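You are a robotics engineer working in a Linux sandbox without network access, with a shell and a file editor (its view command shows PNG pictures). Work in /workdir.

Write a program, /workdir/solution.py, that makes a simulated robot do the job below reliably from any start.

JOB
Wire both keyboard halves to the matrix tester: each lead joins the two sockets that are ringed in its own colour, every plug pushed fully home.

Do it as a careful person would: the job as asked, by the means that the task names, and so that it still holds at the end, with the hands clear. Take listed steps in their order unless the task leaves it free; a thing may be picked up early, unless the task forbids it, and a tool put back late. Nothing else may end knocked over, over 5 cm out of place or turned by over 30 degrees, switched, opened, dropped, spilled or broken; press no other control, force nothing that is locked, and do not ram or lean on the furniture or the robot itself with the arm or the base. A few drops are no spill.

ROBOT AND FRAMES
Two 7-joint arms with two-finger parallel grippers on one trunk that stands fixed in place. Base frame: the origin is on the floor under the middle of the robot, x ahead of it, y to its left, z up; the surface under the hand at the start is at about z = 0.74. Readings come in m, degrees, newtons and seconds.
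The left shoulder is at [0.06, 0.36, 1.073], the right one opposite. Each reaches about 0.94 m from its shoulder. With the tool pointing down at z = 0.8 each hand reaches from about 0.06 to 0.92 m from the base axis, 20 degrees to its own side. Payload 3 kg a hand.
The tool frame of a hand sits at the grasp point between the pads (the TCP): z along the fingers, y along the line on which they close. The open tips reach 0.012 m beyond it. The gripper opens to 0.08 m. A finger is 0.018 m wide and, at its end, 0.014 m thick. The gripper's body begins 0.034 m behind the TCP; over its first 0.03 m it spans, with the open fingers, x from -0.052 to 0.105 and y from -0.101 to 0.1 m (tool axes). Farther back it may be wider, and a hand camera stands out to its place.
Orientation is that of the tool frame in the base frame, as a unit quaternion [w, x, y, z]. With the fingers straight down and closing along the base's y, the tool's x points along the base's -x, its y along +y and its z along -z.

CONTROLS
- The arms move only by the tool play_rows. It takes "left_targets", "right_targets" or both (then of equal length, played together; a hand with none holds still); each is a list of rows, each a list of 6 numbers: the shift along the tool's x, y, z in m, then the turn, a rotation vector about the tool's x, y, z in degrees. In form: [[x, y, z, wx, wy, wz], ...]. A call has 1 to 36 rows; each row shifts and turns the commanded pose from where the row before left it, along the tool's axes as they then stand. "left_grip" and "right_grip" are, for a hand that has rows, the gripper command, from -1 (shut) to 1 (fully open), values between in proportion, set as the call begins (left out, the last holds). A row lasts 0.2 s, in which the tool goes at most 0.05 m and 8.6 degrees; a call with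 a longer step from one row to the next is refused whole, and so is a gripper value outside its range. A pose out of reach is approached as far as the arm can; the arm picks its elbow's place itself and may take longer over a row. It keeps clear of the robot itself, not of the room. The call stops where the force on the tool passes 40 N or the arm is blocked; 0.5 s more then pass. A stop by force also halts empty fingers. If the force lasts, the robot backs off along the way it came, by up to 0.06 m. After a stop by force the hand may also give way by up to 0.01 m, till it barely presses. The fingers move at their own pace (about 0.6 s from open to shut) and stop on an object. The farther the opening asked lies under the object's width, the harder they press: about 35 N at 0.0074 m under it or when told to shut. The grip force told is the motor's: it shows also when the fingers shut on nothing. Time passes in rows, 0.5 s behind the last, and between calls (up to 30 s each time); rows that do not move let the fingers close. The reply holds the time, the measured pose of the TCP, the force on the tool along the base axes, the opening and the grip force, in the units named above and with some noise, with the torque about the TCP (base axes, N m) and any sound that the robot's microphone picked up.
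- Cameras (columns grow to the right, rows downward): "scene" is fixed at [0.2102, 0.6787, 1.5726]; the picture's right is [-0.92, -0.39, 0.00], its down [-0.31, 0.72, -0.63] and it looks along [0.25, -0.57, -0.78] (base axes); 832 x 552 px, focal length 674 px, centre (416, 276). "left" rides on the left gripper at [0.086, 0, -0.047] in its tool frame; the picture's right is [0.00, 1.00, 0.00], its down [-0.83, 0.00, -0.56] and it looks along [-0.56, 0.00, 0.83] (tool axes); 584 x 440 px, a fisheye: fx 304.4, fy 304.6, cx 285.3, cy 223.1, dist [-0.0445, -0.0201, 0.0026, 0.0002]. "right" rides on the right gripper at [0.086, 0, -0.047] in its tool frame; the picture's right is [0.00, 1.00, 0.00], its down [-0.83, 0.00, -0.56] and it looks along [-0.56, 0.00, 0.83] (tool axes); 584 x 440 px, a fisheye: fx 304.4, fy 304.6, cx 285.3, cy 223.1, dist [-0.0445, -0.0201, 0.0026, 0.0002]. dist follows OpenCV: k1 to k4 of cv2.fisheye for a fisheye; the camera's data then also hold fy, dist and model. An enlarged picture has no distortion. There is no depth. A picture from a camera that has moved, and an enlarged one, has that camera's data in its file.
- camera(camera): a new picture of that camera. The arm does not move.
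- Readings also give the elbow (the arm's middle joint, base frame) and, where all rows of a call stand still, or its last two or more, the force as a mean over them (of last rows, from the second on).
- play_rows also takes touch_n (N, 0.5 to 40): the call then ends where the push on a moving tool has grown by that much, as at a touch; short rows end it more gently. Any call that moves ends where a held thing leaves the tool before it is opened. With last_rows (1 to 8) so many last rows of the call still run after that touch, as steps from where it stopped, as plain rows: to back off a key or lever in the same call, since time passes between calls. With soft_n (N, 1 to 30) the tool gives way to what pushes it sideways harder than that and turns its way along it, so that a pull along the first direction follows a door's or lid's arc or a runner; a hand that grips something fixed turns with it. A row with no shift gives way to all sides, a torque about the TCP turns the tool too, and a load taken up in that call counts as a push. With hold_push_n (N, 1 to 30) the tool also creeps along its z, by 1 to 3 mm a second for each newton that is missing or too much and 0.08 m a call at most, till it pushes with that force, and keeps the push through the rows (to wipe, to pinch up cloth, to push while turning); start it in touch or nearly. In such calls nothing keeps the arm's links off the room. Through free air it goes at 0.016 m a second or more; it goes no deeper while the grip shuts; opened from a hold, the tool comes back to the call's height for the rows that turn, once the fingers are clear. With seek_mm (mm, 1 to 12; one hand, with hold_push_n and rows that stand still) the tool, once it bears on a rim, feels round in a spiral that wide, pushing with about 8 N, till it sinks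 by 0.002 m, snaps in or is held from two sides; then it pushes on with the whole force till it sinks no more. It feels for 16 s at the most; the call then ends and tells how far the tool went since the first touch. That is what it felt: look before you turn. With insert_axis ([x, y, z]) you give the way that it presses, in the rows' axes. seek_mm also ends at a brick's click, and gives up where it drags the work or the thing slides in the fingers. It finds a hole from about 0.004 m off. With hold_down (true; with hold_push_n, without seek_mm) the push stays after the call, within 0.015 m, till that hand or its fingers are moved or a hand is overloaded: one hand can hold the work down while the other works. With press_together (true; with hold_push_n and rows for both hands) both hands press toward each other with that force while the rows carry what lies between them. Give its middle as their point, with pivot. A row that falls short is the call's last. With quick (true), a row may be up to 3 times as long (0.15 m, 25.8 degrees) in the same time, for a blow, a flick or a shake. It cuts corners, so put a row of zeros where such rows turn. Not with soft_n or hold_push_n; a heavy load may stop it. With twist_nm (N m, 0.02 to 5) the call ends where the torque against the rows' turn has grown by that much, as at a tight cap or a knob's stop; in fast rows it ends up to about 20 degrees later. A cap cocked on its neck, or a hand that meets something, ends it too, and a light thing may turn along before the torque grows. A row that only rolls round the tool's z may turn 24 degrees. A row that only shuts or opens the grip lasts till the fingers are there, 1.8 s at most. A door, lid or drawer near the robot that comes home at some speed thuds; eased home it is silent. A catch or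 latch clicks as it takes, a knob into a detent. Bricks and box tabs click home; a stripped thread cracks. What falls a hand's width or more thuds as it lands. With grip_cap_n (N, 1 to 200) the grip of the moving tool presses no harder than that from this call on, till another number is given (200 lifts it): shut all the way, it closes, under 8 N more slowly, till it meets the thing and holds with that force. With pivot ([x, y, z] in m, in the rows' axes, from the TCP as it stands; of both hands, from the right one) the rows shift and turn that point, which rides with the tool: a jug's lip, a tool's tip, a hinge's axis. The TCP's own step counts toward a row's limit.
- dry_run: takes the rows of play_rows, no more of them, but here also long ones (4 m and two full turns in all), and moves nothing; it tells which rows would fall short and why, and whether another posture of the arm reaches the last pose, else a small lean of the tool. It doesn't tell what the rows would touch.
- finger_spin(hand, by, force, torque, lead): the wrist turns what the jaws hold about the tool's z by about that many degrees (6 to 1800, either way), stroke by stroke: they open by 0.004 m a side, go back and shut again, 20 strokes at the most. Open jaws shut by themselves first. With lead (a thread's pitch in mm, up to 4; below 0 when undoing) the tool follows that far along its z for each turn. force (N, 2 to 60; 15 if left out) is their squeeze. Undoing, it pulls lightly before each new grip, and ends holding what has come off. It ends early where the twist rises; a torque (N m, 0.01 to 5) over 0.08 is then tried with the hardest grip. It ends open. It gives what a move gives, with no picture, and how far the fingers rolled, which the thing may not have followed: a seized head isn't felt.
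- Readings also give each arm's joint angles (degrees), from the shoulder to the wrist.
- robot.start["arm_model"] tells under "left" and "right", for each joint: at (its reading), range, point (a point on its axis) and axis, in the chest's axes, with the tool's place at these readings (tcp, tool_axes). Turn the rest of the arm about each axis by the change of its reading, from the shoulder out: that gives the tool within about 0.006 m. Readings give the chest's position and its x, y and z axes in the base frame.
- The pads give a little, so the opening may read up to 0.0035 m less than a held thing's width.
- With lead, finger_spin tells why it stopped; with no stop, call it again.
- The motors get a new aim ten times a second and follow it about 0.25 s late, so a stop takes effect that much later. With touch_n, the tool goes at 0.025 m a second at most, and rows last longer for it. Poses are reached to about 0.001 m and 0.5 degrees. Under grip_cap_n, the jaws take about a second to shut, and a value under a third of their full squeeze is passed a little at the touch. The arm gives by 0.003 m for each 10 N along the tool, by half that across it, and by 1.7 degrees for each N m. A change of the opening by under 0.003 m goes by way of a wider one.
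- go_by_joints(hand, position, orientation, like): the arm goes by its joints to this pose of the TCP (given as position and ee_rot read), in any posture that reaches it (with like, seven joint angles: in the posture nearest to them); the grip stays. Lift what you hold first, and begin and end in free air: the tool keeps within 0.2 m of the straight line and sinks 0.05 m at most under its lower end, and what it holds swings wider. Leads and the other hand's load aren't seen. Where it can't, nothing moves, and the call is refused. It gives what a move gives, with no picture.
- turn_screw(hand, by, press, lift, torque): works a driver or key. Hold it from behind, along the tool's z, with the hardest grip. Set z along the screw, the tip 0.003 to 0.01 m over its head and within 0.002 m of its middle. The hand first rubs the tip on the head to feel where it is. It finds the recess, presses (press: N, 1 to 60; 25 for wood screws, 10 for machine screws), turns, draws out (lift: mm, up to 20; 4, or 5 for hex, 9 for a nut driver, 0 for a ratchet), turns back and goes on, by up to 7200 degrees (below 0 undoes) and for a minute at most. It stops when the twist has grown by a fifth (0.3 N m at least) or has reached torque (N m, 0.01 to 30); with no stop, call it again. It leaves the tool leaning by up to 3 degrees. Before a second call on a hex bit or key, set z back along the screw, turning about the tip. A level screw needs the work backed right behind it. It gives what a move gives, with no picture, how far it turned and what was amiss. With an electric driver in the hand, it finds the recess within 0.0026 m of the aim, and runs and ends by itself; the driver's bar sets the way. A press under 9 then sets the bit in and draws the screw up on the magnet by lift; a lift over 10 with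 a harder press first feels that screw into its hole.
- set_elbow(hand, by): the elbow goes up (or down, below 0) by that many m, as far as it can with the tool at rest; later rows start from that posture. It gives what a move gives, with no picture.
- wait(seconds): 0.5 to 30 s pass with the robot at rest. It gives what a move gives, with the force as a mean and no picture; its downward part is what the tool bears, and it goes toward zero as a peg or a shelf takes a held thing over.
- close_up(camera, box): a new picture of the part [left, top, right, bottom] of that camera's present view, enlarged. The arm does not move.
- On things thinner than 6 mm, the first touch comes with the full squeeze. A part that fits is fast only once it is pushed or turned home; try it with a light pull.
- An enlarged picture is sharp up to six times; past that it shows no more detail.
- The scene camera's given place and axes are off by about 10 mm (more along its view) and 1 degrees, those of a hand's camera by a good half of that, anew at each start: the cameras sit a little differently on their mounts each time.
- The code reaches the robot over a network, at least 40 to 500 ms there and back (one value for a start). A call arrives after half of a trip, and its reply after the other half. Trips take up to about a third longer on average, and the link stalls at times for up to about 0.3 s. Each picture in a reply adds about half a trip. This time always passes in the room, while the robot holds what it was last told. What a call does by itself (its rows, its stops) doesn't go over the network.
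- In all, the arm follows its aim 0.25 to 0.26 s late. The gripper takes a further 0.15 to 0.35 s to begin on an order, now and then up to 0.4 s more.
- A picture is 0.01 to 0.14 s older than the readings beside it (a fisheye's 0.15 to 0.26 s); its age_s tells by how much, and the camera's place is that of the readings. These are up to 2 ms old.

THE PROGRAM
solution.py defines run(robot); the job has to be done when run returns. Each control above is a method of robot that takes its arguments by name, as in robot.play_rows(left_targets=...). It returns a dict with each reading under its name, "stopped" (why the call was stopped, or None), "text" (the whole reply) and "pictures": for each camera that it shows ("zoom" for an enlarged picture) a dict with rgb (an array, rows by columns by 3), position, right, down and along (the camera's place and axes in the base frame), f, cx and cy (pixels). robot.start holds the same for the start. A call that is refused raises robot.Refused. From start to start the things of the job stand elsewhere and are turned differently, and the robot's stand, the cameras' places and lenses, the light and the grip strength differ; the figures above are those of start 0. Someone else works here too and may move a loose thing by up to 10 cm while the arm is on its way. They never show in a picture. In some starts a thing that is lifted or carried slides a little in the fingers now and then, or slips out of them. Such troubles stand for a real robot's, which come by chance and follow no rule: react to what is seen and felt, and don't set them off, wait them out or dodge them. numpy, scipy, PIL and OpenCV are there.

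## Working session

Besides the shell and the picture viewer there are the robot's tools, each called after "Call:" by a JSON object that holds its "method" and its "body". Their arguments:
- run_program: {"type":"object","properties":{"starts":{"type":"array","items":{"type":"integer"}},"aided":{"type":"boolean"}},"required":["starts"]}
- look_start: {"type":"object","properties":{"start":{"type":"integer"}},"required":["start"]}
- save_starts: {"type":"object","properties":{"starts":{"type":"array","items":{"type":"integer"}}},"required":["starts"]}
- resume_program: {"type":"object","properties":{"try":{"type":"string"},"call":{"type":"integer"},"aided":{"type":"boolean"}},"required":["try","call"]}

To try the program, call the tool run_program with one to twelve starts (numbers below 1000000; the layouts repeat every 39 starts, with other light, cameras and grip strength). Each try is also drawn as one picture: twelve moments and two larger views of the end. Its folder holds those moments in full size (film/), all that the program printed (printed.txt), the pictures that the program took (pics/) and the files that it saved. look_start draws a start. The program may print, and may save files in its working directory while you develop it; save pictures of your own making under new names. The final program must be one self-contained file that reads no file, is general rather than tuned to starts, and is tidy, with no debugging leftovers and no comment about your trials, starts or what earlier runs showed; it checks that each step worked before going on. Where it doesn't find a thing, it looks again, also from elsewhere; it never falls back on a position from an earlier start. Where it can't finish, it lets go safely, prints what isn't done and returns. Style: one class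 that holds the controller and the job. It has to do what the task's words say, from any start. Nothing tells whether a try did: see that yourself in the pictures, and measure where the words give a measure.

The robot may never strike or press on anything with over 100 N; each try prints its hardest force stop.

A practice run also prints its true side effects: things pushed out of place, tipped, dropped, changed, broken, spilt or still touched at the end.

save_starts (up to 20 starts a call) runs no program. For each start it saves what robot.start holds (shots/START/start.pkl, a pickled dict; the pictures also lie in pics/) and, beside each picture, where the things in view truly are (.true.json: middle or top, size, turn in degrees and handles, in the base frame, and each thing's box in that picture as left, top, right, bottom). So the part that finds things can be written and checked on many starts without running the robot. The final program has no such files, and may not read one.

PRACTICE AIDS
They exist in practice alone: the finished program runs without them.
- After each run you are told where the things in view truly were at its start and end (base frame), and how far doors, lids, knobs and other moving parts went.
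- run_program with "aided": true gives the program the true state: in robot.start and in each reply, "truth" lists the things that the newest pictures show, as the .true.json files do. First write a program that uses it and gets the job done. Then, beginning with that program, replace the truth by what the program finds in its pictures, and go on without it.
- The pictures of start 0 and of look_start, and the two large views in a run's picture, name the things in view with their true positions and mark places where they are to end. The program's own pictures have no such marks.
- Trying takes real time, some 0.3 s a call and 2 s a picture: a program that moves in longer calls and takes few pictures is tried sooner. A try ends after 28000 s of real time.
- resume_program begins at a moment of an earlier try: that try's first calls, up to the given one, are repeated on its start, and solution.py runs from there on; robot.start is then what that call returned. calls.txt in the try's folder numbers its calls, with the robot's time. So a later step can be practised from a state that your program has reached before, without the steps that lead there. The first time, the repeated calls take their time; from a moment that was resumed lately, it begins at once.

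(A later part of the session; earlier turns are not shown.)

View /workdir/view/yellow234008.png

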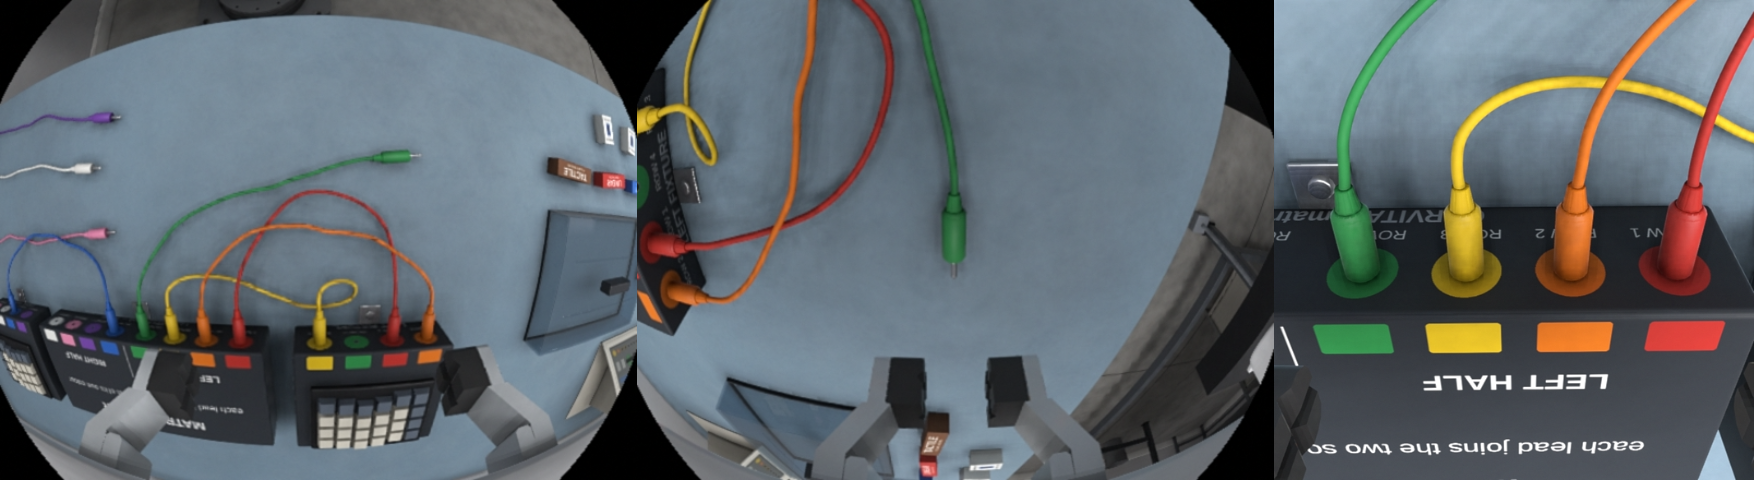

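View /workdir/view/sheet026_0.png

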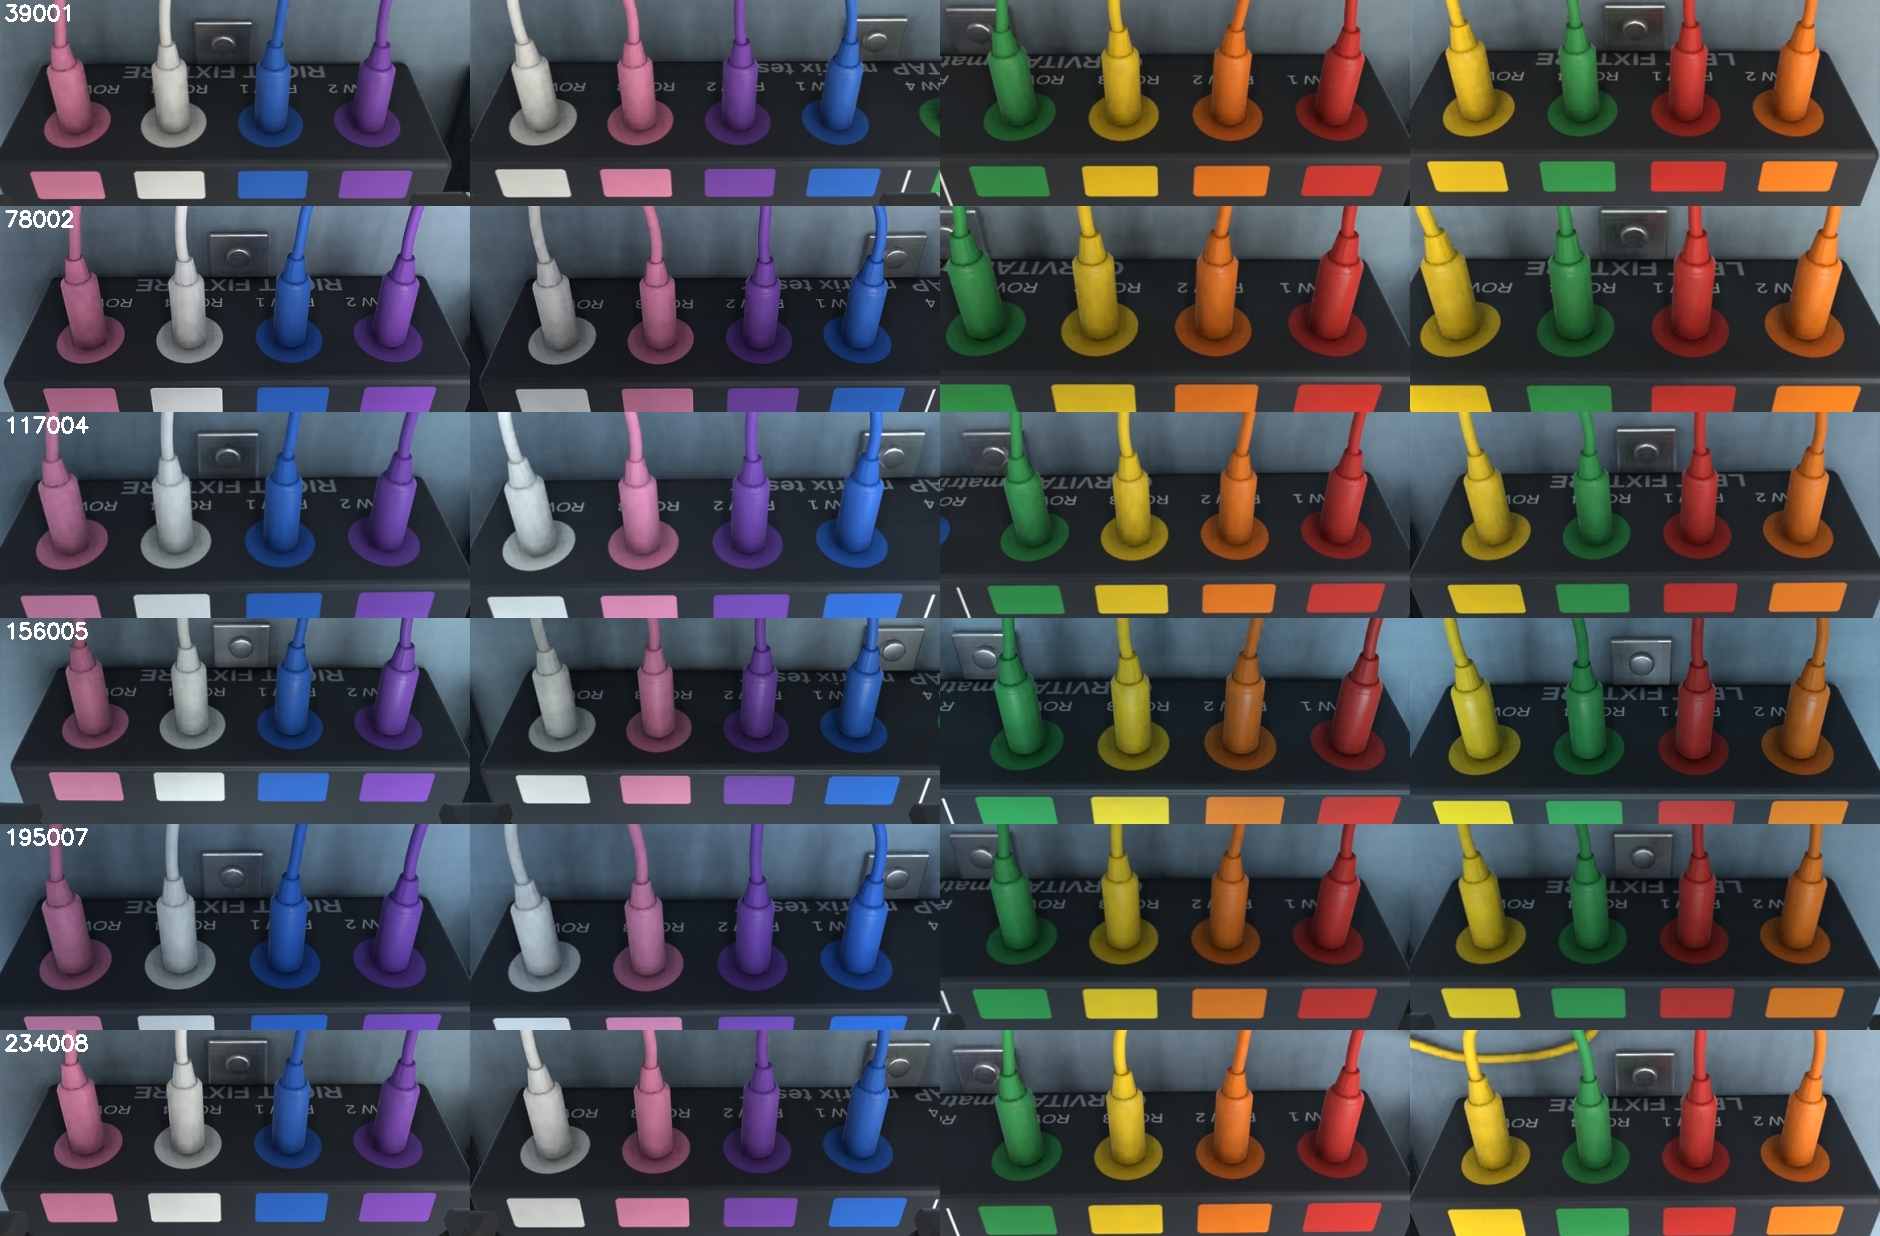

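View /workdir/view/sheet026_1.png

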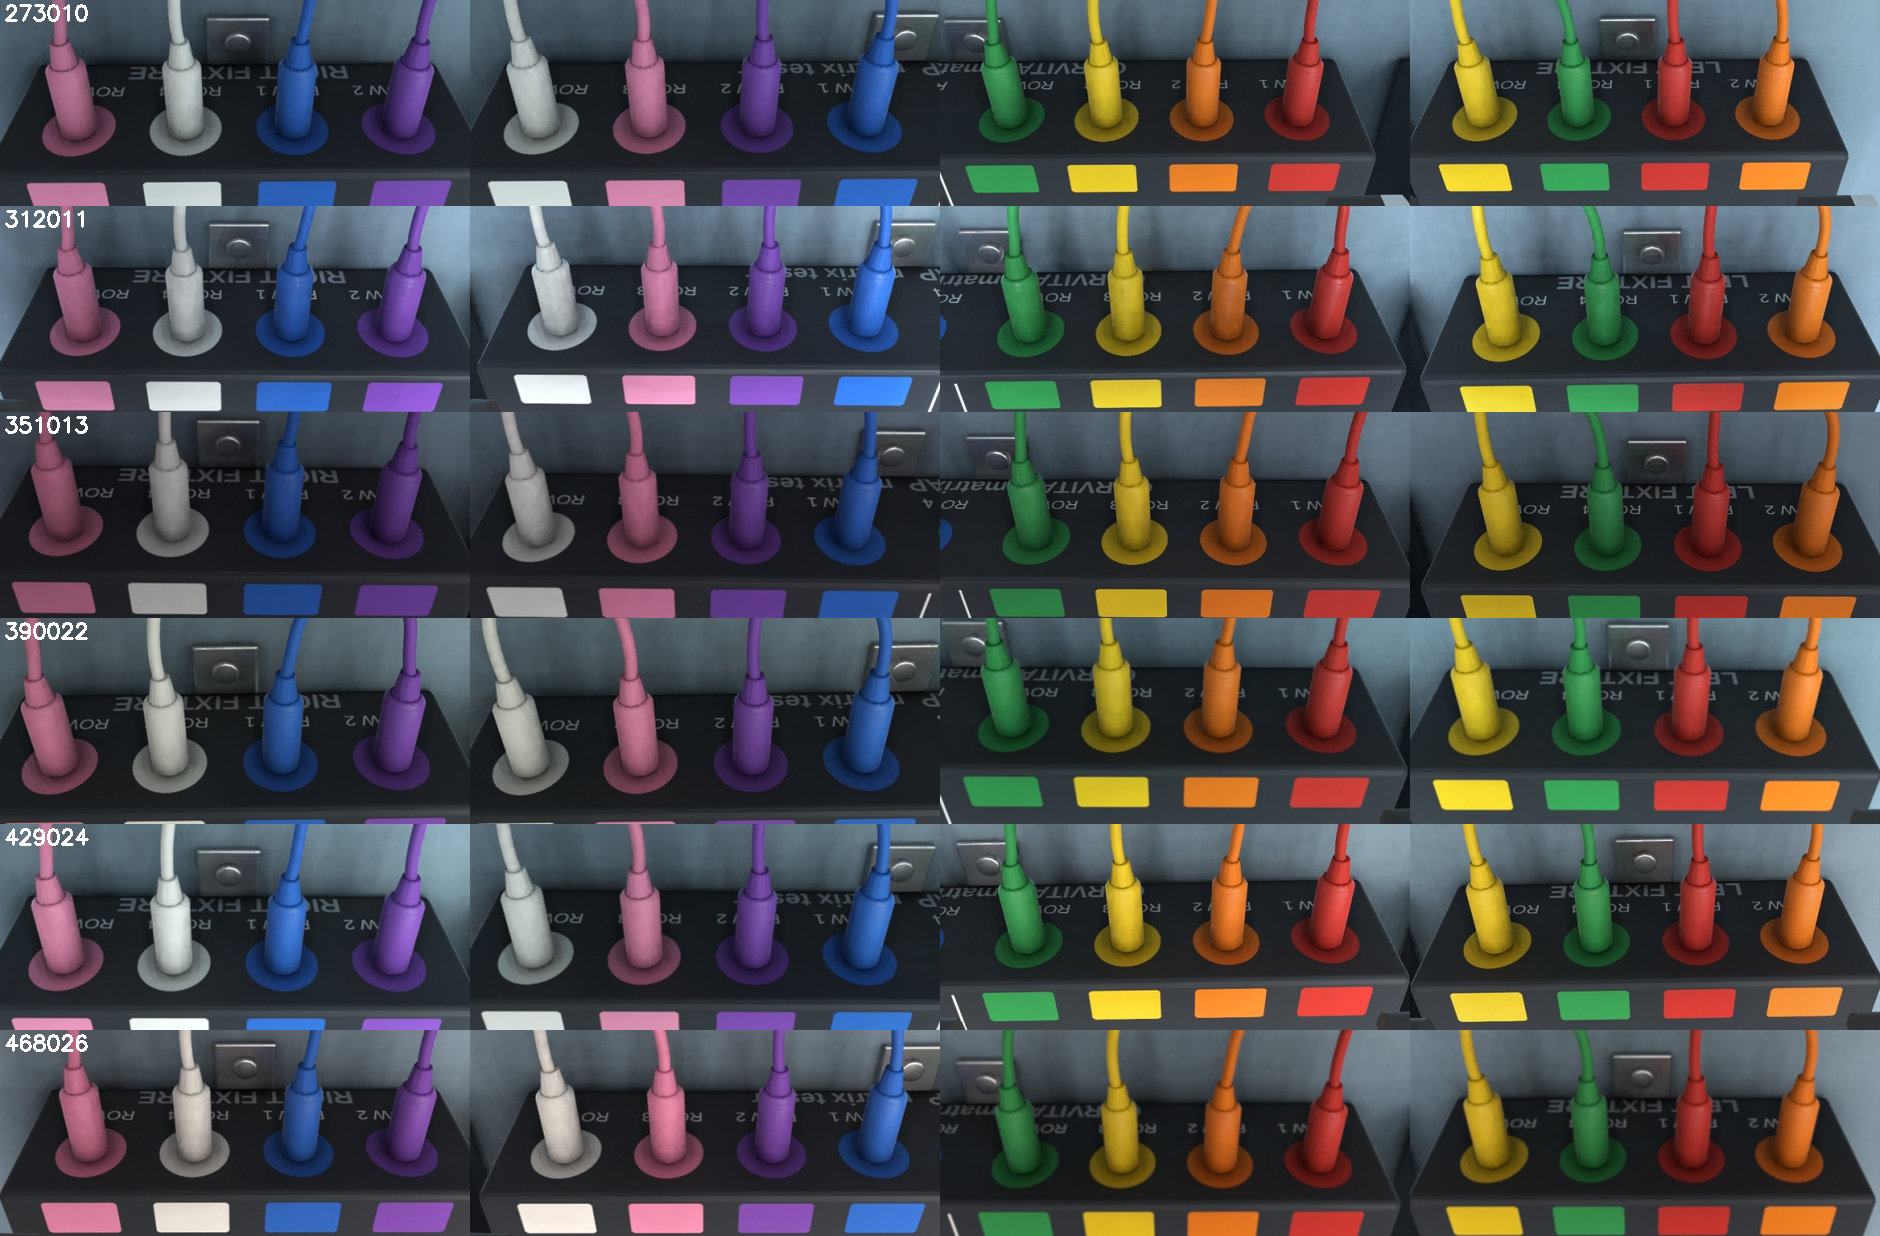

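```bash
cd /workdir; cmp solution.py runs/024_start29/solution.py && cmp solution.py runs/026_start39001/solution.py && echo "same file as tested"; tail -4 solution.py; cat runs/02[46]_*/printed.txt | sort | uniq -c
```

```text
same file as tested


def run(robot):
    Wiring(robot).work()
     22 All eight leads are wired.
      1 Setback: something is in the fingers' way
      1 Setback: the fingers met something on their way down
      1 Setback: the left hand did not get there
```

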